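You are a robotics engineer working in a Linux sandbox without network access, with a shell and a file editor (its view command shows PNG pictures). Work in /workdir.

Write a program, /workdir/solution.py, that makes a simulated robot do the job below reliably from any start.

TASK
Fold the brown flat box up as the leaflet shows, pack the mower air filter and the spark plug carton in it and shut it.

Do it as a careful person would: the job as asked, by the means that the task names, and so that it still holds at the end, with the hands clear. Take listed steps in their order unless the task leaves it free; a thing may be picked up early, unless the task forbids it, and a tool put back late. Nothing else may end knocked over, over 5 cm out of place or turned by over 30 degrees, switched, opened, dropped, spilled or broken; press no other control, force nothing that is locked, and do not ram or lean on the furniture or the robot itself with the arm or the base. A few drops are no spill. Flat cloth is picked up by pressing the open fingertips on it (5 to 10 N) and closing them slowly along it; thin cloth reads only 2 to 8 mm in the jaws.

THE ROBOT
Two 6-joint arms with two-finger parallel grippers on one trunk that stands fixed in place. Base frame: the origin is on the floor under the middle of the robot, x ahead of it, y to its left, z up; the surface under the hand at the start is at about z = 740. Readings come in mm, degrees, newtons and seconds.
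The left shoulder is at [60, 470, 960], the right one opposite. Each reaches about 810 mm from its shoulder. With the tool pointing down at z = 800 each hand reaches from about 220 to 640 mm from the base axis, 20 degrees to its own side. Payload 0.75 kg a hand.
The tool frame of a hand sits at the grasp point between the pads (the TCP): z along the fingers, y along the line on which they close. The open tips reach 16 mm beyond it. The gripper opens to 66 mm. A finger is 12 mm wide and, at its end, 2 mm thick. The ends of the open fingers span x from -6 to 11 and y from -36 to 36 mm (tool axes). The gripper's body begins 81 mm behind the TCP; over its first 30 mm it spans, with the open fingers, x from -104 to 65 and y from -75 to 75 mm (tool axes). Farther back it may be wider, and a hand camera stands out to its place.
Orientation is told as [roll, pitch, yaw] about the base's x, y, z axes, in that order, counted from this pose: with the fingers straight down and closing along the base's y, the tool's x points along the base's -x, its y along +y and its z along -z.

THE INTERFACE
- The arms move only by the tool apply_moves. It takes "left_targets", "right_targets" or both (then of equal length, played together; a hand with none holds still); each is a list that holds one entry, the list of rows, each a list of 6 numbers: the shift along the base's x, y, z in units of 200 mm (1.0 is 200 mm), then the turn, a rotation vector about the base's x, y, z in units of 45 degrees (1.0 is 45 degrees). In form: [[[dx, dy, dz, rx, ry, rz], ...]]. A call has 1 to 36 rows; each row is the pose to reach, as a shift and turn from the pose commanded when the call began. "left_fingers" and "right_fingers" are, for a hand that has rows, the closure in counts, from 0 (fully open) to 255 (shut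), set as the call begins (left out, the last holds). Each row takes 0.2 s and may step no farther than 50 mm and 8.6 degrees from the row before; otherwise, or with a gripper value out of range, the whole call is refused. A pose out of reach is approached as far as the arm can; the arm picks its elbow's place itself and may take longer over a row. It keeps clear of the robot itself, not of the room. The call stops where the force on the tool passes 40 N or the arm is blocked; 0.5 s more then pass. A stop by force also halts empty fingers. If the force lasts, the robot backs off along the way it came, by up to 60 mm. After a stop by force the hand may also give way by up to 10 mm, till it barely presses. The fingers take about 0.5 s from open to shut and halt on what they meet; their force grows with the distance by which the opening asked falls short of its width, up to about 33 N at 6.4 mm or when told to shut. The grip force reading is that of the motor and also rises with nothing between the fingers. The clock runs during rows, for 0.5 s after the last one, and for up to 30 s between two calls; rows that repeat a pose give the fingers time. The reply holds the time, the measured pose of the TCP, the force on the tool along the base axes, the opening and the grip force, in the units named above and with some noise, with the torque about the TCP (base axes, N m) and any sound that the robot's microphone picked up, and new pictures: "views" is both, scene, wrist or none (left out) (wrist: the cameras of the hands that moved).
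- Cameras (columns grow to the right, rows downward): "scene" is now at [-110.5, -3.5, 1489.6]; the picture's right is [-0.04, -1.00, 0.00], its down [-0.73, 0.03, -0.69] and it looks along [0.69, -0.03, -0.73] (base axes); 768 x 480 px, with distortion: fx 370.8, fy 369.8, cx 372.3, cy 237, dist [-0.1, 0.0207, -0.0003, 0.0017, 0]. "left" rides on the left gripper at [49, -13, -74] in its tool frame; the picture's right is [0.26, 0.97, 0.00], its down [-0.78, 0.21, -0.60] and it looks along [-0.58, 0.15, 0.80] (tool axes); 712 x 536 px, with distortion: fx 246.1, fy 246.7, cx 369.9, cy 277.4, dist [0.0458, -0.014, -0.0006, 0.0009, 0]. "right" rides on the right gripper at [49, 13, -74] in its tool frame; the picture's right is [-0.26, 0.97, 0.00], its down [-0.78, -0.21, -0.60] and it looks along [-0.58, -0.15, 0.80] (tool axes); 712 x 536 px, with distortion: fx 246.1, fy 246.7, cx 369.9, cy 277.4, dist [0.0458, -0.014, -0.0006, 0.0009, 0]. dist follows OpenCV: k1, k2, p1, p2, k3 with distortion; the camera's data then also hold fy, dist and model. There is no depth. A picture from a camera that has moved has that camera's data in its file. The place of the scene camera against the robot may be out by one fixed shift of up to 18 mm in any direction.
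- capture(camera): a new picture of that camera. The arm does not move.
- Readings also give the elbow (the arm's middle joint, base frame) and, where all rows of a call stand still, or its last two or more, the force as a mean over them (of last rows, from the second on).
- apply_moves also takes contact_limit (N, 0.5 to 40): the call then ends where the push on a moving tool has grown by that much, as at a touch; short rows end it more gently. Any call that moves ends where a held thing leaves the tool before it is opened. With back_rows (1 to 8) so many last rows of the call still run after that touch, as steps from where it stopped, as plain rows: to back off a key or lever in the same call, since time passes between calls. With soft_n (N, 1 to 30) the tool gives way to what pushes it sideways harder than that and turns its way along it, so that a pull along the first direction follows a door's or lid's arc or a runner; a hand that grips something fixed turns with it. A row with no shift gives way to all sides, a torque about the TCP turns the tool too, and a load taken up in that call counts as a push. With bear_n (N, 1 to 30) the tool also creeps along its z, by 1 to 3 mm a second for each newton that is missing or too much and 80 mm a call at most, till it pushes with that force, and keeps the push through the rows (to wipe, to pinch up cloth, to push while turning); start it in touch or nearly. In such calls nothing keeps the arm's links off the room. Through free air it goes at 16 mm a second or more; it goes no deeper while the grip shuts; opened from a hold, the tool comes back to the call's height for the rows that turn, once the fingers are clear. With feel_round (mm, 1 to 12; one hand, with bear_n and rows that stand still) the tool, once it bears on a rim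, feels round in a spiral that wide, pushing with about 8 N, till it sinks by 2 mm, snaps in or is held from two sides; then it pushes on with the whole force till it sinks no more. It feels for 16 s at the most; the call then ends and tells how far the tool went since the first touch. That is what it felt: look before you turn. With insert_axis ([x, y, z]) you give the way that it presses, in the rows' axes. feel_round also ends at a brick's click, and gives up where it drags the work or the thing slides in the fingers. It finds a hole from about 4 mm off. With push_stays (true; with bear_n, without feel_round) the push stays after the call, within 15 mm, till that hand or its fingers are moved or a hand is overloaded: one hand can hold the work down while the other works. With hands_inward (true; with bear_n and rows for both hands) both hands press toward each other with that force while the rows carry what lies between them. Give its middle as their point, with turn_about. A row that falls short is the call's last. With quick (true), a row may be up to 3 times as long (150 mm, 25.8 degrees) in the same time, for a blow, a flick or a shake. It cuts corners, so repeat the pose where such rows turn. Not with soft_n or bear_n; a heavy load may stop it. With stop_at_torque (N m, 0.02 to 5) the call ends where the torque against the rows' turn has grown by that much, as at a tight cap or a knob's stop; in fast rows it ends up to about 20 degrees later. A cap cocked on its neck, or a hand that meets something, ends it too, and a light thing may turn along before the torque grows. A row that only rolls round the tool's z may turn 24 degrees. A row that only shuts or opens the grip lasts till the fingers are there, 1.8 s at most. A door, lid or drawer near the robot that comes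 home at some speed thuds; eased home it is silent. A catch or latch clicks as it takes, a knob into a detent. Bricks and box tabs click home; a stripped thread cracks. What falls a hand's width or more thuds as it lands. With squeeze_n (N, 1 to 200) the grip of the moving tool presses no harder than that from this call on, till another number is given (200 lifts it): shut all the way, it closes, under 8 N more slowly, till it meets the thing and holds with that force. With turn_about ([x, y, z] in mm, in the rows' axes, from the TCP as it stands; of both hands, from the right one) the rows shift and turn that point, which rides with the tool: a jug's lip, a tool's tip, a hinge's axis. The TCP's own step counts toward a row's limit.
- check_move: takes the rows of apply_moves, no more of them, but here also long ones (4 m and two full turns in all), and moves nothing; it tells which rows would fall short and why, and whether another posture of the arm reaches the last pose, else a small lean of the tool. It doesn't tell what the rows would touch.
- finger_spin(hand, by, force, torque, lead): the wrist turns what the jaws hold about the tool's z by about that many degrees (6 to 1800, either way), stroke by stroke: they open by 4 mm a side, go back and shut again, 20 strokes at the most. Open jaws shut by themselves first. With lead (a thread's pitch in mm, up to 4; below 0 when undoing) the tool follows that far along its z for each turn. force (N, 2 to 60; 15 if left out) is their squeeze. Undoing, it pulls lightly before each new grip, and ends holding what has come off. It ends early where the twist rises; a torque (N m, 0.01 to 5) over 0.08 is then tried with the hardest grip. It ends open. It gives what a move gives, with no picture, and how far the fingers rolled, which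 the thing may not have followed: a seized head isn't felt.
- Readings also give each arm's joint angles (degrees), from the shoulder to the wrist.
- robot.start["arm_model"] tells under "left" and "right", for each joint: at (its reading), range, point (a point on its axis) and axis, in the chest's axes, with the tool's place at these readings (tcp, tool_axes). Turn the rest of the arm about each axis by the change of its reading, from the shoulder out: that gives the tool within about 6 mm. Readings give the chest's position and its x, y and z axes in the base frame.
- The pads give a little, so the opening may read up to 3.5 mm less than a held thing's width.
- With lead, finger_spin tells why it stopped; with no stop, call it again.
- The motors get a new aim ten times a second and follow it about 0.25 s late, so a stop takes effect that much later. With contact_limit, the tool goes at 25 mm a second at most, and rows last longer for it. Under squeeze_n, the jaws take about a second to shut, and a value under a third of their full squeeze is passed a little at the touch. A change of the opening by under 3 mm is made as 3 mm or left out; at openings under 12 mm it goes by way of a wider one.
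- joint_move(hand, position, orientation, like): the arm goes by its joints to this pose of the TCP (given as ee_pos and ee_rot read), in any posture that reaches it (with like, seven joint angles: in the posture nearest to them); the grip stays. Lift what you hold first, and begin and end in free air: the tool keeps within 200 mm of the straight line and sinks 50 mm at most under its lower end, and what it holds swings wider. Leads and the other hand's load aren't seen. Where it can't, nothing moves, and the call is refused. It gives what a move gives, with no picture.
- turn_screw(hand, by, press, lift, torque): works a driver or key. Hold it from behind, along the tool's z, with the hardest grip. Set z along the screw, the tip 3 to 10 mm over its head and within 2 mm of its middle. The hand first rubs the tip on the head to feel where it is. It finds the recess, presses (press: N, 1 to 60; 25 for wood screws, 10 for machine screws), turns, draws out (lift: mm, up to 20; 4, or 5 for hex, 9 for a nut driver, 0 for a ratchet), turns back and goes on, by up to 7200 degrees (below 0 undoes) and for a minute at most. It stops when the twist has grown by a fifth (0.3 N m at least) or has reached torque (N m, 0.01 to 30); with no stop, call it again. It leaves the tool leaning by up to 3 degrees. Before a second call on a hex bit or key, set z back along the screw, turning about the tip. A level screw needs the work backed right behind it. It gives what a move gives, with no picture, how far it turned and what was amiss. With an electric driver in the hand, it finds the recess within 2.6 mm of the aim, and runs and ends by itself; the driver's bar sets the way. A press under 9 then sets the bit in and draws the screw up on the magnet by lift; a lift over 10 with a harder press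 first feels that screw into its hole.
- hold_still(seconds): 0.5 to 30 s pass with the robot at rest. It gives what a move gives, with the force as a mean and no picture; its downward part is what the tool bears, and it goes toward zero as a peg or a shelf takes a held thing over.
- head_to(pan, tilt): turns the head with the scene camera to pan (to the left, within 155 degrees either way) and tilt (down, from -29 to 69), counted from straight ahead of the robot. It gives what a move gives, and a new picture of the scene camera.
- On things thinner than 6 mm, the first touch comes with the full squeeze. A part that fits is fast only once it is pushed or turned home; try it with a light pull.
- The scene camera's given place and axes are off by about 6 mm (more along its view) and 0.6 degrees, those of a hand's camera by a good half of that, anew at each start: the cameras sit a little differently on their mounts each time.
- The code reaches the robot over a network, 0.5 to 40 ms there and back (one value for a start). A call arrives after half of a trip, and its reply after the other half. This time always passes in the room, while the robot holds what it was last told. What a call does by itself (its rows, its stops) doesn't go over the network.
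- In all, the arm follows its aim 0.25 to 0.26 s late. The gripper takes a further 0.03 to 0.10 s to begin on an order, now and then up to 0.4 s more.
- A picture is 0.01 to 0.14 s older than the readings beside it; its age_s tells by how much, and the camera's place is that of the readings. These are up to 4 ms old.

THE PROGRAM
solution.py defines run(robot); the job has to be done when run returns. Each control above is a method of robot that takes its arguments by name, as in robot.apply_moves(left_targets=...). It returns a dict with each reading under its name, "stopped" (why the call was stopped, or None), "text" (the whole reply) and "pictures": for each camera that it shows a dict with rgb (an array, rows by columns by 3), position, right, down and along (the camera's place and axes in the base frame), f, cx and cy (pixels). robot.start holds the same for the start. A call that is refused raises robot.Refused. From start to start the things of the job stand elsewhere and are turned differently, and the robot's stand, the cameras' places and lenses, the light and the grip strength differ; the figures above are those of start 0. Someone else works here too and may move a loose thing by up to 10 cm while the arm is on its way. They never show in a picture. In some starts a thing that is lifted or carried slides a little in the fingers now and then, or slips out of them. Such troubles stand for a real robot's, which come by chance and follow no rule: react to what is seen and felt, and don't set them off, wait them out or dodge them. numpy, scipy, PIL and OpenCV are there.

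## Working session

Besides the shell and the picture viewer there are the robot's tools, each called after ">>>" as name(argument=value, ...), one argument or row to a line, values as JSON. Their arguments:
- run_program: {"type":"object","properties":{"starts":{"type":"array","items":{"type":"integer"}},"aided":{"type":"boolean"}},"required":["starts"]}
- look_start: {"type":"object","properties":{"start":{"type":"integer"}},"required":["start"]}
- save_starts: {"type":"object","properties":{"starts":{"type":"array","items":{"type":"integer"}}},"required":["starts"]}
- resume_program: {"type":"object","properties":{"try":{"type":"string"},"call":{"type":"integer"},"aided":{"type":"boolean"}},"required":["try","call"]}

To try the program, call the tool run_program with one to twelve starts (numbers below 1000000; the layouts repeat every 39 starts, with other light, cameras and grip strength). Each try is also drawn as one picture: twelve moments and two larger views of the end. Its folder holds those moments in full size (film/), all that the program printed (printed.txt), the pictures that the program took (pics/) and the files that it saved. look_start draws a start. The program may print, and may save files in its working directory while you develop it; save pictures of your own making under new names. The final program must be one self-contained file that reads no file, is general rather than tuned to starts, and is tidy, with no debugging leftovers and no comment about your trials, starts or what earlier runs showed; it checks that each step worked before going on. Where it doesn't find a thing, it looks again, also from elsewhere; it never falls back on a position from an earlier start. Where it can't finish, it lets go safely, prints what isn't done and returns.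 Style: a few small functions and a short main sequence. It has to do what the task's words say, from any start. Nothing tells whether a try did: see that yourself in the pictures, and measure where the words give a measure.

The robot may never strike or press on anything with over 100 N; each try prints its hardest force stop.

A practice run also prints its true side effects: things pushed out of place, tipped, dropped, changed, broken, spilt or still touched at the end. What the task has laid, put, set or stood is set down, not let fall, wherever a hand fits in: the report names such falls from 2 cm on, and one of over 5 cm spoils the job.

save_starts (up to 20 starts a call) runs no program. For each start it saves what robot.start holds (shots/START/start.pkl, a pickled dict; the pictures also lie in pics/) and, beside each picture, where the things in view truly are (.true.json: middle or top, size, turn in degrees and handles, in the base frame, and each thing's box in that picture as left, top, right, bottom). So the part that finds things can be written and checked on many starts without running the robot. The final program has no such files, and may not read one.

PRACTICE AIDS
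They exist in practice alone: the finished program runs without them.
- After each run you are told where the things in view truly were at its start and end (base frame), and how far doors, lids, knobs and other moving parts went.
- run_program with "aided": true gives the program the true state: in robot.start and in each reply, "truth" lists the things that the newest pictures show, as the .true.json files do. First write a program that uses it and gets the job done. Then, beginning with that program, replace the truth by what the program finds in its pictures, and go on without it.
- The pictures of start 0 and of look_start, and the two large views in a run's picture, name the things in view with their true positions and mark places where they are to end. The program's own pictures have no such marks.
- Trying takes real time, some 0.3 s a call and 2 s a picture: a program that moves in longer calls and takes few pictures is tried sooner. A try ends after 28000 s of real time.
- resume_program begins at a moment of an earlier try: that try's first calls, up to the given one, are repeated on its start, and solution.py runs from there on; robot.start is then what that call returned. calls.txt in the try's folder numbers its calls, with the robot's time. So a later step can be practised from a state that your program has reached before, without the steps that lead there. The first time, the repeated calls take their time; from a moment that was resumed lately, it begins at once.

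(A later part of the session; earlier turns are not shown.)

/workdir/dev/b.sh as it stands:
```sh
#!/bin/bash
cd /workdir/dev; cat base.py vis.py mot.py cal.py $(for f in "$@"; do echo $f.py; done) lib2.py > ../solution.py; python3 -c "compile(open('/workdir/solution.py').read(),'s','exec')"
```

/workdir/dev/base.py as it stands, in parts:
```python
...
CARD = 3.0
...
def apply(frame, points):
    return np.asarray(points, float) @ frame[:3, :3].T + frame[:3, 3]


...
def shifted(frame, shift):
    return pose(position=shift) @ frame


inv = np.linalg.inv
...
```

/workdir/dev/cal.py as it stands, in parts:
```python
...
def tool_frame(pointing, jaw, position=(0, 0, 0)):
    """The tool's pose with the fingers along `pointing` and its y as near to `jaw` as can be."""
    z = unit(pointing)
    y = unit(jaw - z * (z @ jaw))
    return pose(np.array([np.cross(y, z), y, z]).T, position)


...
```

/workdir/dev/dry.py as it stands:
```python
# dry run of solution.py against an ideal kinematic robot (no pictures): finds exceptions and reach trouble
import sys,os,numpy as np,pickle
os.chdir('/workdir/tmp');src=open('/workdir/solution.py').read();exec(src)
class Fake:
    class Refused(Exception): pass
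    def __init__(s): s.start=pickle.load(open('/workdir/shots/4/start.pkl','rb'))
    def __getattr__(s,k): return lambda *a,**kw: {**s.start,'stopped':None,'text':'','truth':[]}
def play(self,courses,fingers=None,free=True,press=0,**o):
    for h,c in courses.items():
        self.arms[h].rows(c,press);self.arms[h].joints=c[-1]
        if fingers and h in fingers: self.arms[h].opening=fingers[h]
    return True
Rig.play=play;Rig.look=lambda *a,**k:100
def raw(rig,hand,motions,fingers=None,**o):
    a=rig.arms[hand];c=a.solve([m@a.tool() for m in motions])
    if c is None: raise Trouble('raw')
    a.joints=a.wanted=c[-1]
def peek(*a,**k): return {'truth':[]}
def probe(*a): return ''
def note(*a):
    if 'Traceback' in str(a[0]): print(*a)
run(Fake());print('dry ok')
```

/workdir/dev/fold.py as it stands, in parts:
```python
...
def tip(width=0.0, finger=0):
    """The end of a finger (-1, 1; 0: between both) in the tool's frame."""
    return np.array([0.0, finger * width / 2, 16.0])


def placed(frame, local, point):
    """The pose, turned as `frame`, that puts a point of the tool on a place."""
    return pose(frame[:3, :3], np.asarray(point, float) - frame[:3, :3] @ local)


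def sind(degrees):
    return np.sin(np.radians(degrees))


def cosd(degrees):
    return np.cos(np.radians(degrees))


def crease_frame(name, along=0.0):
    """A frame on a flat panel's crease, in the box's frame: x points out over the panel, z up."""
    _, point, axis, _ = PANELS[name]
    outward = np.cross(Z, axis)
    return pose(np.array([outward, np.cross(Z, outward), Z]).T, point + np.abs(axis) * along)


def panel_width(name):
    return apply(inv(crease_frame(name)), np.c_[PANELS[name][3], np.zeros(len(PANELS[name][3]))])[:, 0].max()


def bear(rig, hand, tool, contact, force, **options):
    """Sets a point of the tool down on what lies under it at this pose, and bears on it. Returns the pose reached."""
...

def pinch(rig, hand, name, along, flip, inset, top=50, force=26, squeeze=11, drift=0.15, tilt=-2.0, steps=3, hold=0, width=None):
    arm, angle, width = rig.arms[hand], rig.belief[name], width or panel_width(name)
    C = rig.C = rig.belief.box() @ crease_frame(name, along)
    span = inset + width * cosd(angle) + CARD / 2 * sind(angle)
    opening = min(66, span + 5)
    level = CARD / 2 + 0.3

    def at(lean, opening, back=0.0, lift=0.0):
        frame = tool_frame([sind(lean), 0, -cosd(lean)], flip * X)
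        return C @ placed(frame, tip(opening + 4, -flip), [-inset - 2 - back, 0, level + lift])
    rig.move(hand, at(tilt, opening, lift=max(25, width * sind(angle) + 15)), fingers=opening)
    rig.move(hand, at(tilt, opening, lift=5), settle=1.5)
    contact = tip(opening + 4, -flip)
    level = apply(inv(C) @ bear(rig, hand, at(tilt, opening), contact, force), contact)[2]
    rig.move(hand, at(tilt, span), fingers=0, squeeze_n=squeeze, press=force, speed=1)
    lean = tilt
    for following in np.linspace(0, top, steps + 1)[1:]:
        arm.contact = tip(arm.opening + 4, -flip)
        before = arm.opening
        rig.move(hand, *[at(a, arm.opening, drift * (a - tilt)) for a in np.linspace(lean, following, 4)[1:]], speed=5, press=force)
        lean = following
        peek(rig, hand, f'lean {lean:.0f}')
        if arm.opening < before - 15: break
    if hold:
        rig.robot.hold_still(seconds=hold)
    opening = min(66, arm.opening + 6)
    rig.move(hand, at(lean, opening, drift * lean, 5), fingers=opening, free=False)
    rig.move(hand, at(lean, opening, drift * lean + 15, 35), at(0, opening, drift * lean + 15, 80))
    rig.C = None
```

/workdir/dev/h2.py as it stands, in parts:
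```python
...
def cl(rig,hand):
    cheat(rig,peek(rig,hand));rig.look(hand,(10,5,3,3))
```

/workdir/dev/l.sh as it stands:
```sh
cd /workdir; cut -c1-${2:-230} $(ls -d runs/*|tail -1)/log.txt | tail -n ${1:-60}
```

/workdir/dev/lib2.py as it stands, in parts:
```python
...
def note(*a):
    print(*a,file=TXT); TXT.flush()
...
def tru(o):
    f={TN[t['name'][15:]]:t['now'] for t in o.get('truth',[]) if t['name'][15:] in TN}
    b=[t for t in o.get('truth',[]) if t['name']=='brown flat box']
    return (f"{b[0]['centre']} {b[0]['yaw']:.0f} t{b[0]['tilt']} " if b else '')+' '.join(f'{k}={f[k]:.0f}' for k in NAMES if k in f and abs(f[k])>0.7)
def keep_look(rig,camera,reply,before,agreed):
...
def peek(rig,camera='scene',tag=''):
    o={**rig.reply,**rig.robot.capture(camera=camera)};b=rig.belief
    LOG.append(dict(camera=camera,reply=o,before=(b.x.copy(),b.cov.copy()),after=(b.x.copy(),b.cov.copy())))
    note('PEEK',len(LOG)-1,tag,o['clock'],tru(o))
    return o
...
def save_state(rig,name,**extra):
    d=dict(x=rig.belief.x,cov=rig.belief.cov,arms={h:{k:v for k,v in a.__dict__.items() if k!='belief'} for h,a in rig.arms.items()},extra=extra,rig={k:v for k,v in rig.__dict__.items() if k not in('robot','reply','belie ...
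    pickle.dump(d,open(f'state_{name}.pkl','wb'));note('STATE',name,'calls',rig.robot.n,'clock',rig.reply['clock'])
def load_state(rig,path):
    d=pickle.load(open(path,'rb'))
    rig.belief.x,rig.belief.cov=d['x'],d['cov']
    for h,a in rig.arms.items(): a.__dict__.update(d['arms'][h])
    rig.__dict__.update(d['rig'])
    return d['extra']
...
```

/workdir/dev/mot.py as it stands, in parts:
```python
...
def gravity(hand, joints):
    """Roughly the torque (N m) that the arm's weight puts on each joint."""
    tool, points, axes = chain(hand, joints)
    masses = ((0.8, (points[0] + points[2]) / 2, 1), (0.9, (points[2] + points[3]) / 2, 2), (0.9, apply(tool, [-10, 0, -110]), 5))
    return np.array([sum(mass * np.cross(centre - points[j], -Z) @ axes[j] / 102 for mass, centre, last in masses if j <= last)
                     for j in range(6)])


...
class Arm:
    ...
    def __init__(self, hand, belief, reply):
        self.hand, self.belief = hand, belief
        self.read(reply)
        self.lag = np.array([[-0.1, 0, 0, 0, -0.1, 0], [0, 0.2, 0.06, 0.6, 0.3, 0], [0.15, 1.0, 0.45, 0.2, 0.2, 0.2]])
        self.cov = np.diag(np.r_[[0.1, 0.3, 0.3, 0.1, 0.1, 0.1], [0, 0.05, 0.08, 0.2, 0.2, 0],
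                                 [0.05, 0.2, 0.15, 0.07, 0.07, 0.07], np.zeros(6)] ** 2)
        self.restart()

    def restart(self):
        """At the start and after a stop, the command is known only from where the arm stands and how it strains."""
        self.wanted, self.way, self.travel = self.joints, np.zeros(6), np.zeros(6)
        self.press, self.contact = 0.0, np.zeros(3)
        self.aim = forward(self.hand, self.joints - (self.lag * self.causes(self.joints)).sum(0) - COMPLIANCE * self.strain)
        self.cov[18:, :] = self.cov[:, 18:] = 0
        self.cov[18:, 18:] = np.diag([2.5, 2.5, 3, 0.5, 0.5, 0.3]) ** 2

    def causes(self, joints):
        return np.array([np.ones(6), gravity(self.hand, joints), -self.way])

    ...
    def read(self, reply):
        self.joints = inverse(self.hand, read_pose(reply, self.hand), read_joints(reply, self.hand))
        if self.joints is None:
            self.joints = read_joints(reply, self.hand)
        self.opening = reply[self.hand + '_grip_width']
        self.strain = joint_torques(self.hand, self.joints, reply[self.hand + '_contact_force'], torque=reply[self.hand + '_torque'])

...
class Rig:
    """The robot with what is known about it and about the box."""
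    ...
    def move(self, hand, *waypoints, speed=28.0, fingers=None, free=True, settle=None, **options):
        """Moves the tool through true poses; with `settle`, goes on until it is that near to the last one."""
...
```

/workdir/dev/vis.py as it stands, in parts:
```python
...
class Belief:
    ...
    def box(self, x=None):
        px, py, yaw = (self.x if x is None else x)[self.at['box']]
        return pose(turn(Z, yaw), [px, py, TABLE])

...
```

```bash
cd /workdir; dev/l.sh 70 150 | grep -v 'P 0'
```

```text
l tips [-10.4  -0.5   3.1] [55.4 -0.3  0.8] z [ -2.   -0.6 -57.3] err [ 1.5 -0.2  1.4] P 30 F [ 6. -6. 33.] w 65.9 0.0 t 76.4
l tips [-9.1 -0.2  3.1] [47.1 -0.2  1.5] z [ -1.6  -0.4 -57.3] err [ 0.3 -0.1  0.3] P 30 F [ 6. -9. 15.] w 56.2 13.3 t 77.7
l tips [-4.7  2.8  3. ] [17.8  2.6  5.3] z [  5.7   0.4 -57. ] err [-6.8  2.6 -2.3] P 30 F [-2. -3. 18.] w 22.7 1.2 t 79.8
PEEK 0 lean 6 79.8 [329.0, 176.0, 741.0] 22 t0 
PEEK 1  83.9 [322.0, 174.0, 742.0] 21 t0 
LOOK 2 left 77 (360, 0.2124591051813256) [322.5 170.2  20.5]  | TRUE [322.0, 174.0, 742.0] 21 t0 
l tips [-17.7  -0.7   2.4] [48.2 -1.1  0.3] z [ -1.8   0.  -57.3] err [ 1.6 -0.9  0.8] P 30 F [ 0.  2. 35.] w 65.9 0.4 t 93.8
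stopped stopped in row 2 (left hand): the force on the tool passed its limit at 52 N (the readings are from after the stop); the commanded pose is now
l tips [-18.3  -0.5   3. ] [42.3 -0.2 10. ] z [  6.7  -0.6 -56.9] err [ 2.6 -0.2  0.4] P 30 F [ 9. -4. 10.] w 61.0 0.0 t 96.7
PEEK 3 lean 6 96.7 [322.0, 174.0, 742.0] 21 t0 
l tips [-21.2   0.2   2.6] [38.1  0.7 15.8] z [ 12.5  -0.2 -55.9] err [ 2.1  0.5 -0.3] P 30 F [ 9. -2. 10.] w 60.7 0.0 t 98.2
PEEK 4 lean 12 98.2 [320.0, 174.0, 742.0] 22 t0 
l tips [-23.3   0.7   2.9] [33.9  1.2 22.6] z [ 18.6  -0.  -54.2] err [ 1.8  1.  -0.1] P 30 F [ 9. -4.  9.] w 60.5 0.1 t 99.7
PEEK 5 lean 19 99.7 [319.0, 173.0, 742.0] 22 t0 
l tips [-27.4   1.8   3. ] [27.7  1.8 28.5] z [ 24.1  -0.3 -52. ] err [ 0.   1.9 -0.3] P 30 F [ 4.  0. 14.] w 60.7 0.0 t 101.3
PEEK 6 lean 25 101.3 [317.0, 173.0, 742.0] 22 t0 
l tips [-27.1   2.5   3.4] [23.9  2.4 34.6] z [ 29.9  -0.2 -48.9] err [ 1.7  2.5 -0.3] P 30 F [ 2.  3. 28.] w 59.8 0.0 t 102.8
PEEK 7 lean 31 102.8 [317.0, 173.0, 742.0] 22 t0 
l tips [-27.3   2.6   3.2] [19.1  2.2 39.5] z [ 35.3   0.2 -45.1] err [ 3.3  2.4 -0.6] P 30 F [10.  2. 23.] w 58.9 0.0 t 104.4
PEEK 8 lean 38 104.4 [317.0, 173.0, 742.0] 22 t0 
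l tips [-29.3   1.9   3.9] [13.   1.9 44.5] z [ 39.7  -0.1 -41.3] err [ 3.8  1.9 -0. ] P 30 F [ 9.  1. 25.] w 58.7 0.1 t 105.9
PEEK 9 lean 44 105.9 [315.0, 172.0, 742.0] 22 t0 
l tips [-32.4   1.8   3.9] [ 5.1  1.  48.6] z [ 43.9  -0.1 -36.8] err [ 2.8  1.4 -0.2] P 30 F [11. -1. 24.] w 58.3 0.1 t 107.5
PEEK 10 lean 50 107.5 [311.0, 170.0, 742.0] 22 t0 
PEEK 11  113.1 [308.0, 165.0, 742.0] 23 t0 
LOOK 12 left 139 (611, 0.35088417630194924) [308.4 161.9  22.1]  | TRUE [308.0, 165.0, 742.0] 23 t0 
STATE b calls 38 clock 113.1
```

```bash
cd /workdir; python3 - <<'E'
s=open('dev/fold.py').read()
s=s.replace("""    if hold:
        rig.robot.hold_still(seconds=hold)
""","""    for seconds in hold:
        note('w',rig.robot.hold_still(seconds=seconds)[hand+'_grip_width']);peek(rig,hand)
""").replace("hold=0, width=None","hold=(), width=None, speed=5").replace("4)[1:]], speed=5,","4)[1:]], speed=speed,")
open('dev/fold.py','w').write(s)
s=open('dev/lib2.py').read()
s=s.replace("{k}={f[k]:.0f}","{k}={f[k]:.1f}")
open('dev/lib2.py','w').write(s)
E
cat > dev/e13.py <<'E'
def main(rig):
    load_state(rig,'/workdir/runs/022_start4/state_a.pkl')
    pinch(rig,'left','side+',0,1,12,steps=1,top=6,squeeze=10,force=26,drift=0.15,tilt=-2.9,hold=(2,4,8,10))
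    cl(rig,'left')
    pinch(rig,'left','wing+',221,1,19,steps=1,top=22,squeeze=12,force=26,drift=0.15,tilt=-3.0,speed=11,hold=(2,4))
    cl(rig,'left')
    save_state(rig,'b')
E
dev/b.sh h2 fold e13 && python3 dev/dry.py
```

```text
Traceback (most recent call last):
  File "<string>", line 843, in run
  File "<string>", line 791, in main
  File "<string>", line 777, in pinch
  File "<string>", line 614, in move
Trouble: the left arm cannot follow its path

dry ok
```

>>> resume_program(
  try="runs/022_start4",
  call=34,
  aided=true,
)

```text
start 4: the program ran to its end; ended at 136 s after 37 calls; force stops 0; side effects: none; picture: runs/025_start4/film.png
truly, at the start (base frame, mm): brown flat box middle [303.0, 89.0, 741.0], turned 20.0 degrees; mower air filter middle [387.0, -162.0, 750.0], turned -9.0 degrees; brown flat box inside top [302.0, 91.0, 743.0], turned 20.0 degrees; spark plug carton middle [323.0, -303.0, 751.0], turned -81.0 degrees; brown flat box right side middle [412.0, 129.0, 741.0], turned to 0.0 degrees (shut 90.0, open 0.0); brown flat box front wall middle [340.0, -11.0, 741.0], turned to -0.0 degrees (shut 90.0, open 0.0); brown flat box wall top middle [349.0, -37.0, 741.0], turned to -0.0 degrees (shut 90.0, open 0.0); brown flat box right front ear middle [449.0, 28.0, 741.0], turned to -0.0 degrees (shut 90.0, open 0.0); brown flat box back wall middle [266.0, 189.0, 741.0], turned to -0.0 degrees (shut 90.0, open 0.0); brown flat box inner wall middle [359.0, -62.0, 741.0], turned to -0.0 degrees (shut 90.0, open 0.0); brown flat box left side middle [194.0, 49.0, 741.0], turned to 0.0 degrees (shut 90.0, open 0.0); brown flat box right back ear middle [375.0, 228.0, 741.0], turned to 0.0 degrees (shut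 90.0, open 0.0); brown flat box left front ear middle [231.0, -52.0, 741.0], turned to -0.0 degrees (shut 90.0, open 0.0); leaflet middle [635.0, 157.0, 873.0], turned -86.0 degrees; brown flat box lid middle [231.0, 284.0, 741.0], turned to -0.0 degrees (shut 90.0, open 0.0); brown flat box right lid wing middle [330.0, 323.0, 741.0], turned to 0.0 degrees (shut 90.0, open 0.0)
truly, at the end (base frame, mm): brown flat box middle [329.0, 177.0, 742.0], turned 22.0 degrees; mower air filter middle [387.0, -162.0, 750.0], turned -9.0 degrees; brown flat box inside top [328.0, 179.0, 743.0], turned 22.0 degrees; spark plug carton middle [323.0, -303.0, 751.0], turned -81.0 degrees; brown flat box right lid wing middle [347.0, 412.0, 742.0], turned to 2.5 degrees (shut 90.0, open 0.0); brown flat box lid middle [250.0, 369.0, 741.0], turned to 0.0 degrees (shut 90.0, open 0.0); brown flat box lid flap middle [213.0, 458.0, 742.0], turned to 0.1 degrees (shut 90.0, open 0.0); brown flat box right back ear middle [396.0, 319.0, 742.0], turned to 0.0 degrees (shut 90.0, open 0.0); brown flat box back wall middle [289.0, 276.0, 742.0], turned to -0.0 degrees (shut 90.0, open 0.0); brown flat box left lid wing middle [151.0, 332.0, 742.0], turned to 0.0 degrees (shut 90.0, open 0.0); brown flat box left back ear middle [182.0, 231.0, 742.0], turned to 0.0 degrees (shut 90.0, open 0.0); brown flat box right side middle [436.0, 222.0, 742.0], turned to 0.0 degrees (shut 90.0, open 0.0); brown flat box left side middle [222.0, 133.0, 742.0], turned to 0.0 degrees (shut 90.0, open 0.0); brown flat box front wall middle [370.0, 79.0, 742.0], turned to 0.0 degrees (shut 90.0, open 0.0); brown flat box right front ear middle [477.0, 122.0, 742.0], turned to 0.0 degrees (shut 90.0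, open 0.0); brown flat box wall top middle [380.0, 53.0, 742.0], turned to 0.0 degrees (shut 90.0, open 0.0)
truly, parts that move: brown flat box right side turns from 90 (shut) to 0 (open) degrees: 0 at the start, 0 to 11.2 on the way, 0 at the end; brown flat box front wall turns from 90 (shut) to 0 (open) degrees: -0 at the start, -0 to -0 on the way, 0 at the end; brown flat box wall top turns from 90 (shut) to 0 (open) degrees: -0 at the start, -0 to -0 on the way, 0 at the end; brown flat box right front ear turns from 90 (shut) to 0 (open) degrees: -0 at the start, -0 to -0 on the way, 0 at the end; brown flat box back wall turns from 90 (shut) to 0 (open) degrees: -0 at the start, -0 to -0 on the way, -0 at the end; brown flat box inner wall turns from 90 (shut) to 0 (open) degrees: -0 at the start, -0 to -0 on the way, -0 at the end; brown flat box left side turns from 90 (shut) to 0 (open) degrees: 0 at the start, 0 to 0 on the way, 0 at the end; brown flat box right back ear turns from 90 (shut) to 0 (open) degrees: 0 at the start, 0 to 0 on the way, 0 at the end
```

```bash
cd /workdir; dev/l.sh 70 150 | grep -v 'P 0'
```

```text
l tips [-10.9   1.    3. ] [54.5  0.6  0.2] z [ -2.5  -0.1 -57.2] err [0.7 0.8 1.6] P 26 F [-2.  1. 30.] w 65.5 0.1 t 77.1
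l tips [-10.2   1.2   3.1] [48.9  0.7  0.3] z [ -2.7  -0.1 -57.2] err [0.7 1.  0.2] P 26 F [ 4. -3. 15.] w 59.2 8.5 t 78.5
l tips [-9.9  1.5  3.1] [48.7  1.1  9.7] z [  6.4  -0.2 -56.9] err [ 3.2  1.4 -0. ] P 26 F [ 8. -7. 13.] w 58.9 8.2 t 80.2
PEEK 0 lean 6 80.2 [333.0, 176.0, 741.0] 21 t0 side+=11.1
w 58.9
PEEK 1  80.2 [333.0, 176.0, 741.0] 21 t0 side+=11.2
w 58.7
PEEK 2  80.2 [333.0, 176.0, 741.0] 21 t0 side+=11.2
w 58.7
PEEK 3  80.2 [332.0, 176.0, 741.0] 21 t0 side+=11.1
w 58.7
PEEK 4  80.2 [332.0, 176.0, 741.0] 22 t0 side+=11.1
PEEK 5  110.2 [328.0, 176.0, 742.0] 21 t0 
LOOK 6 left 87 (348, 0.14116830778110676) [328.6 172.   20.6]  | TRUE [328.0, 176.0, 742.0] 21 t0 
l tips [-16.8  -0.1   2.5] [47.3  0.2 -0.4] z [ -2.6  -0.1 -57.2] err [1.5 0.1 1. ] P 26 F [-6.  5. 30.] w 64.1 0.1 t 120.1
l tips [-15.   -0.1   2.6] [42.7  0.1  0.3] z [ -2.3  -0.3 -57.3] err [2.5 0.1 0.6] P 26 F [ 8. -1.  9.] w 57.8 11.4 t 121.4
l tips [-5.9  4.6  8.1] [ 3.4  4.6 11.7] z [ 20.8   0.4 -53.4] err [-4.9  4.5 -4.2] P 26 F [ 3. -3. -2.] w 9.9 0.2 t 124.5
PEEK 7 lean 22 124.5 [329.0, 177.0, 742.0] 22 t0 wing+=2.5
w 0.0
PEEK 8  124.5 [329.0, 177.0, 742.0] 22 t0 wing+=2.5
w 0.0
PEEK 9  124.5 [329.0, 177.0, 742.0] 22 t0 wing+=2.5
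PEEK 10  136.1 [329.0, 177.0, 742.0] 22 t0 wing+=2.5
LOOK 11 left 84 (625, 0.2992574091634092) [329.7 174.3  21.7] wing+=3 | TRUE [329.0, 177.0, 742.0] 22 t0 wing+=2.5
STATE b calls 37 clock 136.1
```

```bash
cd /workdir; grep -B1 -A1 torque runs/017_start4/log.txt | cut -c1-150; cat dev/e10.py | head -30
```

```text
left goal [91.5 -3.8 24. ] err [ 0.6 -4.9  3.6] F [ 1.5 -2.3  3. ] w 2.2 dq [ 0.2  0.2 -1.2 -0.   0.7  0.2] way +-+--+ t 152.2
torque [-18.  35. -13.] 29.9
PEEK 2 top 152.2 [287.0, 72.0, 742.0] 14 t0 side+=88
--
left goal [91.5 -3.8 24. ] err [ 1.4 -3.5  1.1] F [ 5.7 -4.1  1.2] w 2.0 dq [-0.   0.4 -1.1  0.2  0.6 -0.1] way +-+--+ t 160.1
torque [ -4.  31. -10.] 30.4
PEEK 4 top 160.1 [288.0, 71.0, 742.0] 15 t0 side+=89
--
left goal [80.2 -3.8 21. ] err [ 0.1 -4.7  1.5] F [-0.2  0.9  4.4] w 2.0 dq [ 0.1  0.3 -1.   0.5  0.4 -0.6] way +++-++ t 189.3
torque [-31.  18. -15.] 29.9
PEEK 6 top 189.3 [289.0, 67.0, 742.0] 15 t0 side+=119
--
left goal [74.2 -3.8 16. ] err [-0.7 -4.5  1.2] F [-1.2  4.7  5. ] w 2.2 dq [ 0.2  0.3 -0.6 -0.5  0.1  0.3] way ++.-++ t 198.9
torque [17. 41.  7.] 30.3
PEEK 8 top 198.9 [287.0, 67.0, 742.0] 15 t0 side+=138 front ear+=-3 back ear+=-3
--
left goal [74.2 -3.8 16. ] err [-0.7 -4.8  1.7] F [-0.6  5.1  4.9] w 2.0 dq [ 0.2  0.2 -0.9  0.1  0.2 -0.2] way ++.-++ t 208.0
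torque [ -7.  40. -15.] 29.9
PEEK 10 top 208.0 [288.0, 66.0, 741.0] 15 t0 side+=139 front ear+=-6 back ear+=-6
def main(rig):
    load_state(rig,'/workdir/runs/017_start4/state_a.pkl')
    arm=rig.arms['left']
    relook(rig,'left',{'side+':(79,2)})
    B=rig.belief.box()
    for y in (100,250):
      for tilt in (0,20,40):
        F=tool_frame([sind(tilt),0,-cosd(tilt)],X)
        note(y,tilt,probe(rig,'left',[placed(F,tip(),[x,y,760]) for x in range(400,120,-10)])[:420])
    def at(psi,s):
        d=np.array([cosd(psi),0,sind(psi)])
        return B@placed(tool_frame(-d,np.cross(Y,d)),tip(),np.array([91.5,0,1.5])+d*s)
    rig.move('left',at(80,70),at(80,23),fingers=30,settle=1)
    rig.move('left',at(80,23),fingers=0,squeeze_n=200,free=False)
    now=80
    for top,hold,back in ((140,1,85),(140,3,88)):
        rig.move('left',*[at(a,22) for a in np.linspace(now,top,8)[1:]],free=False,fingers=0,speed=10)
        for k in range(hold): rig.robot.hold_still(seconds=30)
        peek(rig,'left','top')
        rig.move('left',*[at(a,22) for a in np.linspace(top,back,8)[1:]],free=False,speed=10)
        rig.move('left',at(back,23),fingers=40,free=False)
        peek(rig,'left','rest')
        if hold==1: rig.move('left',at(back,23),fingers=0,free=False)
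        now=back
    rig.move('left',at(back,90))
    rig.move('left',placed(tool_frame([-.3,0,-1],-Y),tip(),[400,200,800]),fingers=66)
    peek(rig,'left','trunk')
    save_state(rig,'a')
```

```bash
cd /workdir
cat > dev/e14.py <<'E'
def main(rig):
    load_state(rig,'/workdir/runs/022_start4/state_a.pkl')
    B=rig.belief.box();arm=rig.arms['left'];h='left'
    def F(): return np.array(rig.reply['left_contact_force'])
    def mean():
        o=rig.robot.hold_still(seconds=1);return np.array(o['left_contact_force']),o['left_grasp_force']
    for where,z in (([0,60],3),([175,160],0)):
        G=B@placed(tool_frame(-Z,X),tip(),[*where,z])
        rig.move(h,shifted(G,Z*50),fingers=66);rig.move(h,shifted(G,Z*5),settle=1.5)
        G=bear(rig,h,G,tip(),26)
        for w in (55,44,55,66):
            rig.move(h,G,press=26,fingers=w,squeeze_n=200);note('mean',w,*mean())
        rig.move(h,shifted(G,Z*50))
    G=B@placed(tool_frame(-Z,X),tip(),[0,60,3])
    rig.move(h,shifted(G,Z*50),fingers=0);rig.move(h,shifted(G,Z*8))
    for P in (0,26):
        if P: G=bear(rig,h,G,tip(),P)
        for d in ([0,30],[0,0],[30,0],[0,0]):
            rig.move(h,shifted(G,[*d,0 if P else 8]),press=P,speed=3);note('drag',P,d,F(),*mean())
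            if P: peek(rig,h)
    rig.move(h,shifted(G,Z*50))
E
dev/b.sh h2 fold e14 && python3 dev/dry.py
```

```text
dry ok
```

>>> resume_program(
  try="runs/022_start4",
  call=34,
  aided=true,
)

```text
start 4: the program ran to its end; ended at 154 s after 52 calls; force stops 1, the hardest at 47 N; side effects: none; picture: runs/026_start4/film.png
truly, at the start (base frame, mm): brown flat box middle [303.0, 89.0, 741.0], turned 20.0 degrees; mower air filter middle [387.0, -162.0, 750.0], turned -9.0 degrees; brown flat box inside top [302.0, 91.0, 743.0], turned 20.0 degrees; spark plug carton middle [323.0, -303.0, 751.0], turned -81.0 degrees; brown flat box right side middle [412.0, 129.0, 741.0], turned to 0.0 degrees (shut 90.0, open 0.0); brown flat box front wall middle [340.0, -11.0, 741.0], turned to -0.0 degrees (shut 90.0, open 0.0); brown flat box wall top middle [349.0, -37.0, 741.0], turned to -0.0 degrees (shut 90.0, open 0.0); brown flat box right front ear middle [449.0, 28.0, 741.0], turned to -0.0 degrees (shut 90.0, open 0.0); brown flat box back wall middle [266.0, 189.0, 741.0], turned to -0.0 degrees (shut 90.0, open 0.0); brown flat box inner wall middle [359.0, -62.0, 741.0], turned to -0.0 degrees (shut 90.0, open 0.0); brown flat box left side middle [194.0, 49.0, 741.0], turned to 0.0 degrees (shut 90.0, open 0.0); brown flat box right back ear middle [375.0, 228.0, 741.0], turned to 0.0 degrees (shut 90.0, open 0.0); brown flat box left front ear middle [231.0, -52.0, 741.0], turned to -0.0 degrees (shut 90.0, open 0.0); leaflet middle [635.0, 157.0, 873.0], turned -86.0 degrees; brown flat box lid middle [231.0, 284.0, 741.0], turned to -0.0 degrees (shut 90.0, open 0.0); brown flat box right lid wing middle [330.0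, 323.0, 741.0], turned to 0.0 degrees (shut 90.0, open 0.0)
truly, at the end (base frame, mm): brown flat box middle [335.0, 182.0, 742.0], turned 21.0 degrees; mower air filter middle [387.0, -162.0, 750.0], turned -9.0 degrees; brown flat box inside top [335.0, 184.0, 743.0], turned 21.0 degrees; spark plug carton middle [323.0, -303.0, 751.0], turned -81.0 degrees; brown flat box back wall middle [297.0, 281.0, 742.0], turned to -0.0 degrees (shut 90.0, open 0.0); brown flat box left back ear middle [189.0, 239.0, 742.0], turned to 0.1 degrees (shut 90.0, open 0.0); brown flat box left side middle [227.0, 140.0, 742.0], turned to 0.1 degrees (shut 90.0, open 0.0); brown flat box right back ear middle [405.0, 323.0, 742.0], turned to 0.1 degrees (shut 90.0, open 0.0); brown flat box right side middle [444.0, 224.0, 742.0], turned to 0.1 degrees (shut 90.0, open 0.0); brown flat box lid middle [260.0, 376.0, 741.0], turned to 0.0 degrees (shut 90.0, open 0.0); brown flat box front wall middle [374.0, 83.0, 742.0], turned to 0.2 degrees (shut 90.0, open 0.0); brown flat box wall top middle [384.0, 57.0, 742.0], turned to -0.0 degrees (shut 90.0, open 0.0); brown flat box right lid wing middle [358.0, 417.0, 742.0], turned to 0.0 degrees (shut 90.0, open 0.0); brown flat box left front ear middle [266.0, 40.0, 742.0], turned to -0.0 degrees (shut 90.0, open 0.0); brown flat box right front ear middle [482.0, 124.0, 742.0], turned to 0.1 degrees (shut 90.0, open 0.0); brown flat box inner wall middle [394.0, 32.0, 742.0], turned to -0.0 degrees (shut 90.0, open 0.0)
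truly, parts that move: brown flat box right side turns from 90 (shut) to 0 (open) degrees: 0 at the start, 0 to 0.1 on the way, 0.1 at the end; brown flat box front wall turns from 90 (shut) to 0 (open) degrees: -0 at the start, -0 to 0.3 on the way, 0.2 at the end; brown flat box wall top turns from 90 (shut) to 0 (open) degrees: -0 at the start, -0 to -0 on the way, -0 at the end; brown flat box right front ear turns from 90 (shut) to 0 (open) degrees: -0 at the start, -0 to 0.1 on the way, 0.1 at the end; brown flat box back wall turns from 90 (shut) to 0 (open) degrees: -0 at the start, -0 to 0.1 on the way, -0 at the end; brown flat box inner wall turns from 90 (shut) to 0 (open) degrees: -0 at the start, -0 to -0 on the way, -0 at the end; brown flat box left side turns from 90 (shut) to 0 (open) degrees: 0 at the start, 0 to 0.1 on the way, 0.1 at the end; brown flat box right back ear turns from 90 (shut) to 0 (open) degrees: 0 at the start, 0 to 0.1 on the way, 0.1 at the end
```

```bash
cd /workdir; dev/l.sh 70 150 | grep -v 'P 0' | cut -c1-140
```

```text
l tips [-32.5  59.3   4.1] [33.2 59.5  4.2] z [  0.1   0.  -57.3] err [ 0.3 -0.6  1.2] P 26 F [-4.  4. 27.] w 65.7 0.1 t 77.1
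l tips [-26.3  60.    4.1] [29.  59.5  4.2] z [  0.1  -0.1 -57.3] err [ 1.3 -0.2  0. ] P 26 F [ 3. -2.  9.] w 55.3 1.8 t 78.0
mean 55 [ 4.8 -0.4  9. ] 1.5
l tips [-21.   60.4   4.3] [23.6 60.   4.3] z [  0.    0.  -57.3] err [1.3 0.2 0.1] P 26 F [ 3. -1.  9.] w 44.6 1.1 t 80.7
mean 44 [ 3.5 -0.4  9.4] 1.0
l tips [-28.6  60.2   4.2] [26.8 59.9  4.1] z [ -0.1   0.1 -57.3] err [-0.9  0.  -0. ] P 26 F [ 0. -3. 14.] w 55.4 0.1 t 83.5
mean 55 [ 2.3 -3.1 12.2] 0.0
l tips [-34.8  60.3   4.4] [30.4 59.9  4.3] z [ -0.1   0.1 -57.3] err [-2.2  0.1  0.2] P 26 F [-1. -2. 14.] w 65.2 0.1 t 86.1
mean 66 [ 0.9 -2.4 11.3] 0.0
l tips [142.4 161.5   1.5] [207.2 161.3   1.5] z [ -0.    0.  -57.3] err [-0.2  1.4  1.5] P 26 F [-2.  2. 31.] w 64.8 0.0 t 97.2
l tips [146.3 161.7   1.5] [202.8 161.4   1.5] z [  0.1   0.  -57.3] err [-0.5  1.6  0. ] P 26 F [ 9. -5. 12.] w 56.5 5.2 t 98.1
mean 55 [ 9.5 -1.8 11.6] 4.0
l tips [151.1 162.2   1.7] [196.5 162.    1.7] z [  0.1   0.1 -57.3] err [-1.3  2.1  0.2] P 26 F [ 6. -4. 13.] w 45.4 3.8 t 100.8
mean 44 [ 6.8 -1.7 11.2] 4.2
l tips [147.  162.5   1.8] [201.2 162.5   1.8] z [  0.1  -0.  -57.3] err [-0.9  2.5  0.3] P 26 F [ 8. -3.  9.] w 54.2 0.1 t 103.2
mean 55 [ 8.5 -0.9  9. ] 0.1
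l tips [141.  163.3   1.7] [207.1 163.    1.7] z [  0.1   0.1 -57.3] err [-0.9  3.2  0.2] P 26 F [ 5. -2.  9.] w 66.1 0.2 t 105.8
mean 66 [6.  0.5 9.4] 0.0
drag 0 [0, 30] [ 3.9 -5.2 -4.1] [ 3.9 -4.2 -3.4] 23.2
drag 0 [0, 0] [-3.7  4.4  1.4] [-4.3  3.5  1.2] 23.4
drag 0 [30, 0] [-4.6  3.   1.7] [-4.3  2.6  1.9] 22.9
drag 0 [0, 0] [ 5.6 -4.6 -3.4] [ 4.8 -3.2 -2.3] 23.3
l tips [-0.5 59.8  4.5] z [  0.1  -0.1 -57.3] err [-0.6 -0.2  1.5] P 26 F [ 2. -3. 35.] w 0.0 23.6 t 134.4
l tips [ 7.3 86.4  4.2] z [ -0.   -0.1 -57.3] err [-3.1 -1.7 -0.3] P 26 F [ 0. -9. 11.] w 0.0 23.8 t 137.4
drag 26 [0, 30] [ 3.3 -8.9 11.4] [ 2.4 -9.9 10.3] 23.5
PEEK 0  137.4 [331.0, 204.0, 741.0] 21 t0 
stopped stopped in row 10 (left hand): the force on the tool passed its limit at 47 N (the readings are from after the stop); the commanded 
drag 26 [0, 0] [-1.7  1.2  9.4] [-1.7  1.  -0.3] 0.0
PEEK 1  141.3 [333.0, 193.0, 742.0] 21 t0 
l tips [21.  58.9  4.1] z [ -1.2   1.8 -57.3] err [-6.6  8.8 -0.4] P 26 F [-11.  11.  28.] w 0.5 2.5 t 146.0
drag 26 [30, 0] [-14.    6.2  28.2] [-11.9   6.3  27.9] 2.6
PEEK 2  146.0 [354.0, 183.0, 741.0] 21 t0 
l tips [ 3.6 64.6  4. ] z [  0.1   0.2 -57.3] err [ 3.6  4.5 -0.4] P 26 F [ 7. -6.  8.] w 0.0 0.0 t 150.4
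drag 26 [0, 0] [ 8.4 -3.2  7.7] [ 8.6 -3.5  8.2] 0.1
PEEK 3  150.4 [336.0, 182.0, 741.0] 21 t0 
```

```bash
cd /workdir
python3 - <<'E'
s=open('dev/mot.py').read()
s=s.replace("return np.array([np.ones(6), gravity(self.hand, joints), -self.way])","return np.array([np.ones(6), gravity(self.hand, joints), -self.way * max(0.45, 1 - self.press / 30)])")
s=s.replace("""        self.wanted, self.way, self.travel = self.joints, np.zeros(6), np.zeros(6)
        self.press, self.contact = 0.0, np.zeros(3)
""","""        self.wanted, self.way, self.travel = self.joints, np.zeros(6), np.zeros(6)
        self.press = 0.0
""").replace("""        self.hand, self.belief = hand, belief
""","""        self.hand, self.belief, self.contact = hand, belief, np.zeros(3)
""")
s=s.replace("""        self.cov[18:, :] = self.cov[:, 18:] = 0
""","""        self.doubt_aim()

    def doubt_aim(self):
        self.cov[18:, :] = self.cov[:, 18:] = 0
""")
open('dev/mot.py','w').write(s)
s=open('dev/fold.py').read()
a=s.index('def pinch')
s=s[:a]+'''def pinch(rig, hand, name, along, flip, inset, top=50, force=24, squeeze=16, drift=0.15, tilt=-2.8, steps=3, hold=(), width=None, speed=6):
    arm, angle, width = rig.arms[hand], rig.belief[name], width or panel_width(name)
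    C = rig.C = rig.belief.box() @ crease_frame(name, along)
    span = inset + width * cosd(angle) + CARD / 2 * sind(angle)
    opening = min(66, span + 5)
    level = CARD / 2 + 0.3
    bearing = dict(press=force, bear_n=force, push_stays=True, insert_axis=[0, 0, -1])

    def at(lean, opening, back=0.0, lift=0.0):
        frame = tool_frame([sind(lean), 0, -cosd(lean)], flip * X)
        return C @ placed(frame, tip(opening + 4, -flip), [-inset - 2 - back, 0, level + lift])
    rig.move(hand, at(tilt, opening, lift=max(25, width * sind(angle) + 15)), fingers=opening)
    rig.move(hand, at(tilt, opening, lift=5), settle=1.5)
    contact = tip(opening + 4, -flip)
    level = apply(inv(C) @ bear(rig, hand, at(tilt, opening), contact, force), contact)[2]
    rig.move(hand, at(tilt, span), fingers=0, squeeze_n=squeeze, speed=1, **bearing)
    lean = tilt
    for following in np.linspace(0, top, steps + 1)[1:]:
        arm.contact = tip(arm.opening + 4, -flip)
        before = arm.opening
        rig.move(hand, *[at(a, arm.opening, drift * (a - tilt)) for a in np.linspace(lean, following, 4)[1:]], speed=speed, **bearing)
        lean = following
        peek(rig, hand, f'lean {lean:.0f}')
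        if arm.opening < before - 15 and angle < 15: break
    for seconds in hold:
        note('w',rig.robot.hold_still(seconds=seconds)[hand+'_grip_width']);peek(rig,hand)
    opening = min(66, arm.opening + 6)
    rig.move(hand, at(lean, arm.opening, drift * lean, 5), fingers=opening, free=False)
    arm.doubt_aim()
    rig.move(hand, at(lean, opening, drift * lean + 15, 35), at(lean / 2, opening, drift * lean + 15, 60), at(0, opening, drift * lean + 15, 80))
    rig.C = None
'''
open('dev/fold.py','w').write(s)
s=open('dev/dry.py').read()
s=s.replace("self.arms[h].opening=fingers[h]","self.arms[h].opening=fingers[h] or self.arms[h].opening")
open('dev/dry.py','w').write(s)
E
cat > dev/e13.py <<'E'
def main(rig):
    load_state(rig,'/workdir/runs/022_start4/state_a.pkl')
    pinch(rig,'left','side+',0,1,12,steps=4)
    cl(rig,'left')
    a=rig.belief['side+']
    pinch(rig,'left','side+',0,1,min(20,60-49.2*cosd(a)),steps=4)
    cl(rig,'left')
    save_state(rig,'b')
E
dev/b.sh h2 fold e13 && python3 dev/dry.py; tail -3 tmp/log.txt
```

```text
dry ok
```

>>> resume_program(
  try="runs/022_start4",
  call=34,
  aided=true,
)

```text
start 4: the program ran to its end; ended at 114 s after 36 calls; force stops 0; side effects: none; picture: runs/027_start4/film.png
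truly, at the start (base frame, mm): brown flat box middle [303.0, 89.0, 741.0], turned 20.0 degrees; mower air filter middle [387.0, -162.0, 750.0], turned -9.0 degrees; brown flat box inside top [302.0, 91.0, 743.0], turned 20.0 degrees; spark plug carton middle [323.0, -303.0, 751.0], turned -81.0 degrees; brown flat box right side middle [412.0, 129.0, 741.0], turned to 0.0 degrees (shut 90.0, open 0.0); brown flat box front wall middle [340.0, -11.0, 741.0], turned to -0.0 degrees (shut 90.0, open 0.0); brown flat box wall top middle [349.0, -37.0, 741.0], turned to -0.0 degrees (shut 90.0, open 0.0); brown flat box right front ear middle [449.0, 28.0, 741.0], turned to -0.0 degrees (shut 90.0, open 0.0); brown flat box back wall middle [266.0, 189.0, 741.0], turned to -0.0 degrees (shut 90.0, open 0.0); brown flat box inner wall middle [359.0, -62.0, 741.0], turned to -0.0 degrees (shut 90.0, open 0.0); brown flat box left side middle [194.0, 49.0, 741.0], turned to 0.0 degrees (shut 90.0, open 0.0); brown flat box right back ear middle [375.0, 228.0, 741.0], turned to 0.0 degrees (shut 90.0, open 0.0); brown flat box left front ear middle [231.0, -52.0, 741.0], turned to -0.0 degrees (shut 90.0, open 0.0); leaflet middle [635.0, 157.0, 873.0], turned -86.0 degrees; brown flat box lid middle [231.0, 284.0, 741.0], turned to -0.0 degrees (shut 90.0, open 0.0); brown flat box right lid wing middle [330.0, 323.0, 741.0], turned to 0.0 degrees (shut 90.0, open 0.0)
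truly, at the end (base frame, mm): brown flat box middle [287.0, 158.0, 742.0], turned 19.0 degrees; mower air filter middle [387.0, -162.0, 750.0], turned -9.0 degrees; brown flat box inside top [286.0, 159.0, 743.0], turned 19.0 degrees; spark plug carton middle [323.0, -303.0, 751.0], turned -81.0 degrees; brown flat box right side middle [394.0, 194.0, 754.0], turned to 31.1 degrees (shut 90.0, open 0.0); brown flat box right back ear middle [359.0, 294.0, 754.0], turned to -0.1 degrees (shut 90.0, open 0.0); brown flat box right front ear middle [428.0, 93.0, 754.0], turned to -0.2 degrees (shut 90.0, open 0.0); brown flat box back wall middle [252.0, 258.0, 742.0], turned to 0.0 degrees (shut 90.0, open 0.0); brown flat box front wall middle [322.0, 57.0, 742.0], turned to 0.9 degrees (shut 90.0, open 0.0); brown flat box wall top middle [331.0, 31.0, 742.0], turned to 0.1 degrees (shut 90.0, open 0.0); brown flat box inner wall middle [340.0, 5.0, 743.0], turned to 0.1 degrees (shut 90.0, open 0.0); brown flat box right lid wing middle [319.0, 391.0, 742.0], turned to 0.1 degrees (shut 90.0, open 0.0); leaflet middle [635.0, 157.0, 873.0], turned -86.0 degrees; brown flat box left side middle [177.0, 120.0, 742.0], turned to 0.2 degrees (shut 90.0, open 0.0); brown flat box lid middle [220.0, 354.0, 742.0], turned to -0.1 degrees (shut 90.0, open 0.0); brown flat box left front ear middle [212.0, 18.0, 742.0], turned to 0.4 degrees (shut 90.0, open 0.0)
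truly, parts that move: brown flat box right side turns from 90 (shut) to 0 (open) degrees: 0 at the start, 0 to 67.9 on the way, 31.1 at the end; brown flat box front wall turns from 90 (shut) to 0 (open) degrees: -0 at the start, -0 to 0.9 on the way, 0.9 at the end; brown flat box wall top turns from 90 (shut) to 0 (open) degrees: -0 at the start, -0 to 0.1 on the way, 0.1 at the end; brown flat box right front ear turns from 90 (shut) to 0 (open) degrees: -0 at the start, -0.2 to -0 on the way, -0.2 at the end; brown flat box back wall turns from 90 (shut) to 0 (open) degrees: -0 at the start, -0 to 0.2 on the way, 0 at the end; brown flat box inner wall turns from 90 (shut) to 0 (open) degrees: -0 at the start, -0 to 0.1 on the way, 0.1 at the end; brown flat box left side turns from 90 (shut) to 0 (open) degrees: 0 at the start, 0 to 0.2 on the way, 0.2 at the end; brown flat box right back ear turns from 90 (shut) to 0 (open) degrees: 0 at the start, -0.1 to 0 on the way, -0.1 at the end
```

```bash
cd /workdir; dev/l.sh 70 150 
```

```text
l tips [-11.8  -0.7  28.9] [54.2 -0.5 25.8] z [ -2.7  -0.2 -57.2] err [ 0.2 -0.6  2.3] P 0 F [-5.  6.  1.] w 66.1 0.1 t 71.7
l tips [-13.8   0.4   6.2] [52.2  0.6  2.6] z [ -3.1   0.3 -57.2] err [-1.6  0.4 -0.7] P 0 F [-0. -0. -3.] w 66.1 0.0 t 76.8
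l tips [-10.8  -1.3   3.2] [55.  -1.2  0.2] z [ -2.7  -0.5 -57.2] err [ 1.1 -1.1  1.6] P 0 F [-1. -0.  7.] w 65.9 0.0 t 78.0
l tips [-10.6  -1.1   2.9] [55.2 -1.1  0.1] z [ -2.5  -0.4 -57.2] err [ 1.2 -1.   1.4] P 24 F [ 2. -3. 21.] w 65.9 0.0 t 79.7
l tips [-9.7 -1.   3.1] [48.7 -1.   0.3] z [ -2.7  -0.4 -57.2] err [ 0.9 -0.9  0.3] P 24 F [ 7. -8. 14.] w 58.5 14.2 t 81.0
l tips [-9.5 -0.5  3.5] [46.4 -0.6 16.5] z [ 13.   -0.9 -55.8] err [ 4.1 -0.3  0.2] P 24 F [ 5. -6. 24.] w 57.4 14.0 t 83.1
PEEK 0 lean 12 83.1 [333.0, 176.0, 741.0] 21 t0 side+=19.3
l tips [-7.3  0.   3.7] [39.5  0.1 26.2] z [ 24.9  -0.5 -51.6] err [ 6.2  0.2 -1.1] P 24 F [ 7. -4. 17.] w 52.0 7.4 t 85.0
PEEK 1 lean 25 85.0 [331.0, 175.0, 741.0] 21 t0 side+=31.1
l tips [0.  1.5 3.4] z [ 34.8   0.2 -45.5] err [ -2.    1.4 -16.5] P 24 F [-2.  2. 21.] w 0.2 0.2 t 87.0
PEEK 2 lean 38 87.0 [332.0, 176.0, 741.0] 22 t0 side+=11.8
l tips [-6.9 -0.9  3.8] [-4.3 -0.9  6. ] z [ 36.2  -0.3 -44.4] err [12.  -0.8 -4.7] P 0 F [ 9.  1. 18.] w 3.4 0.0 t 88.7
l tips [-33.2   0.3  64.3] [-27.1   0.3  64.3] z [ -0.2  -0.1 -57.3] err [ -0.5   0.4 -18.7] P 0 F [-5.  6.  0.] w 6.1 0.1 t 91.8
PEEK 3  91.8 [316.0, 170.0, 742.0] 20 t0 side+=11.8
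LOOK 4 left 73 (394, 0.2526033041757111) [316.4 166.7  19.1] side+=12 | TRUE [316.0, 170.0, 742.0] 20 t0 side+=11.8
l tips [-11.6  -0.2  28.8] [53.3 -0.2 26.1] z [ -2.4   0.1 -57.2] err [-0.  -0.3  2.2] P 0 F [-4.  5.  2.] w 65.0 0.0 t 93.9
l tips [-11.6  -0.    5.7] [53.4 -0.1  2.6] z [ -2.8   0.1 -57.2] err [ 0.1 -0.1 -1. ] P 0 F [-1.  2.  2.] w 65.0 0.0 t 95.4
l tips [-11.6   0.6   3.3] [52.9  0.6 -0. ] z [ -2.9   0.3 -57.2] err [-0.1  0.5  1.5] P 0 F [-4.  6.  5.] w 64.6 0.2 t 96.5
l tips [-10.7   0.6   2.9] [53.3  0.8 -0.2] z [ -2.7   0.2 -57.2] err [0.5 0.6 1.2] P 24 F [-2.  2. 26.] w 64.1 0.1 t 98.2
l tips [-4.2  0.5  2.9] [48.7  0.6  0.5] z [ -2.6   0.1 -57.2] err [3.9 0.5 0.2] P 24 F [ 8. -4. 15.] w 52.9 12.4 t 99.8
l tips [-3.1  0.7  3.1] [46.3  0.8 14.8] z [ 13.2   0.  -55.8] err [ 9.8  0.7 -0.3] P 24 F [ 8. -1. 25.] w 50.8 14.7 t 102.4
PEEK 5 lean 12 102.4 [318.0, 171.0, 741.0] 20 t0 side+=30.7
l tips [-1.7  0.4  3.6] [38.4  1.1 23.2] z [ 25.2  -0.1 -51.5] err [11.3  0.8 -1.3] P 24 F [ 8.  1. 20.] w 44.6 15.3 t 104.3
PEEK 6 lean 25 104.3 [314.0, 169.0, 741.0] 20 t0 side+=42.0
l tips [-1.9  0.5  3.4] [32.6  1.2 31.7] z [ 36.3   0.3 -44.4] err [15.6  0.8 -0.5] P 24 F [ 9.  4. 29.] w 44.6 14.4 t 106.3
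PEEK 7 lean 38 106.3 [314.0, 169.0, 741.0] 20 t0 side+=55.2
l tips [-6.9 -2.3  4.7] [20.1 -1.6 38.8] z [ 44.9  -0.1 -35.6] err [12.5 -1.9 -0.2] P 24 F [10.  3. 28.] w 43.6 14.3 t 108.2
PEEK 8 lean 50 108.2 [310.0, 165.0, 741.0] 20 t0 side+=67.9
l tips [-18.   -4.1   3.7] [12.6 -4.2 42.1] z [ 44.8  -0.3 -35.7] err [ 3.1 -4.1 -3.6] P 0 F [ 2. -4.  2.] w 49.1 0.0 t 110.0
l tips [-33.7  -0.9  70.6] [16.  -1.  70.5] z [ -0.2  -0.2 -57.3] err [  0.7  -0.9 -12.4] P 0 F [-4.  6. -0.] w 49.7 0.1 t 113.5
PEEK 9  113.5 [287.0, 158.0, 742.0] 19 t0 front=0.9 side+=31.1
LOOK 10 left 65 (317, 0.3310121618040984) [287.  154.8  18.3] front=1 side+=31 | TRUE [287.0, 158.0, 742.0] 19 t0 front=0.9 side+=31.1
STATE b calls 36 clock 113.5
```

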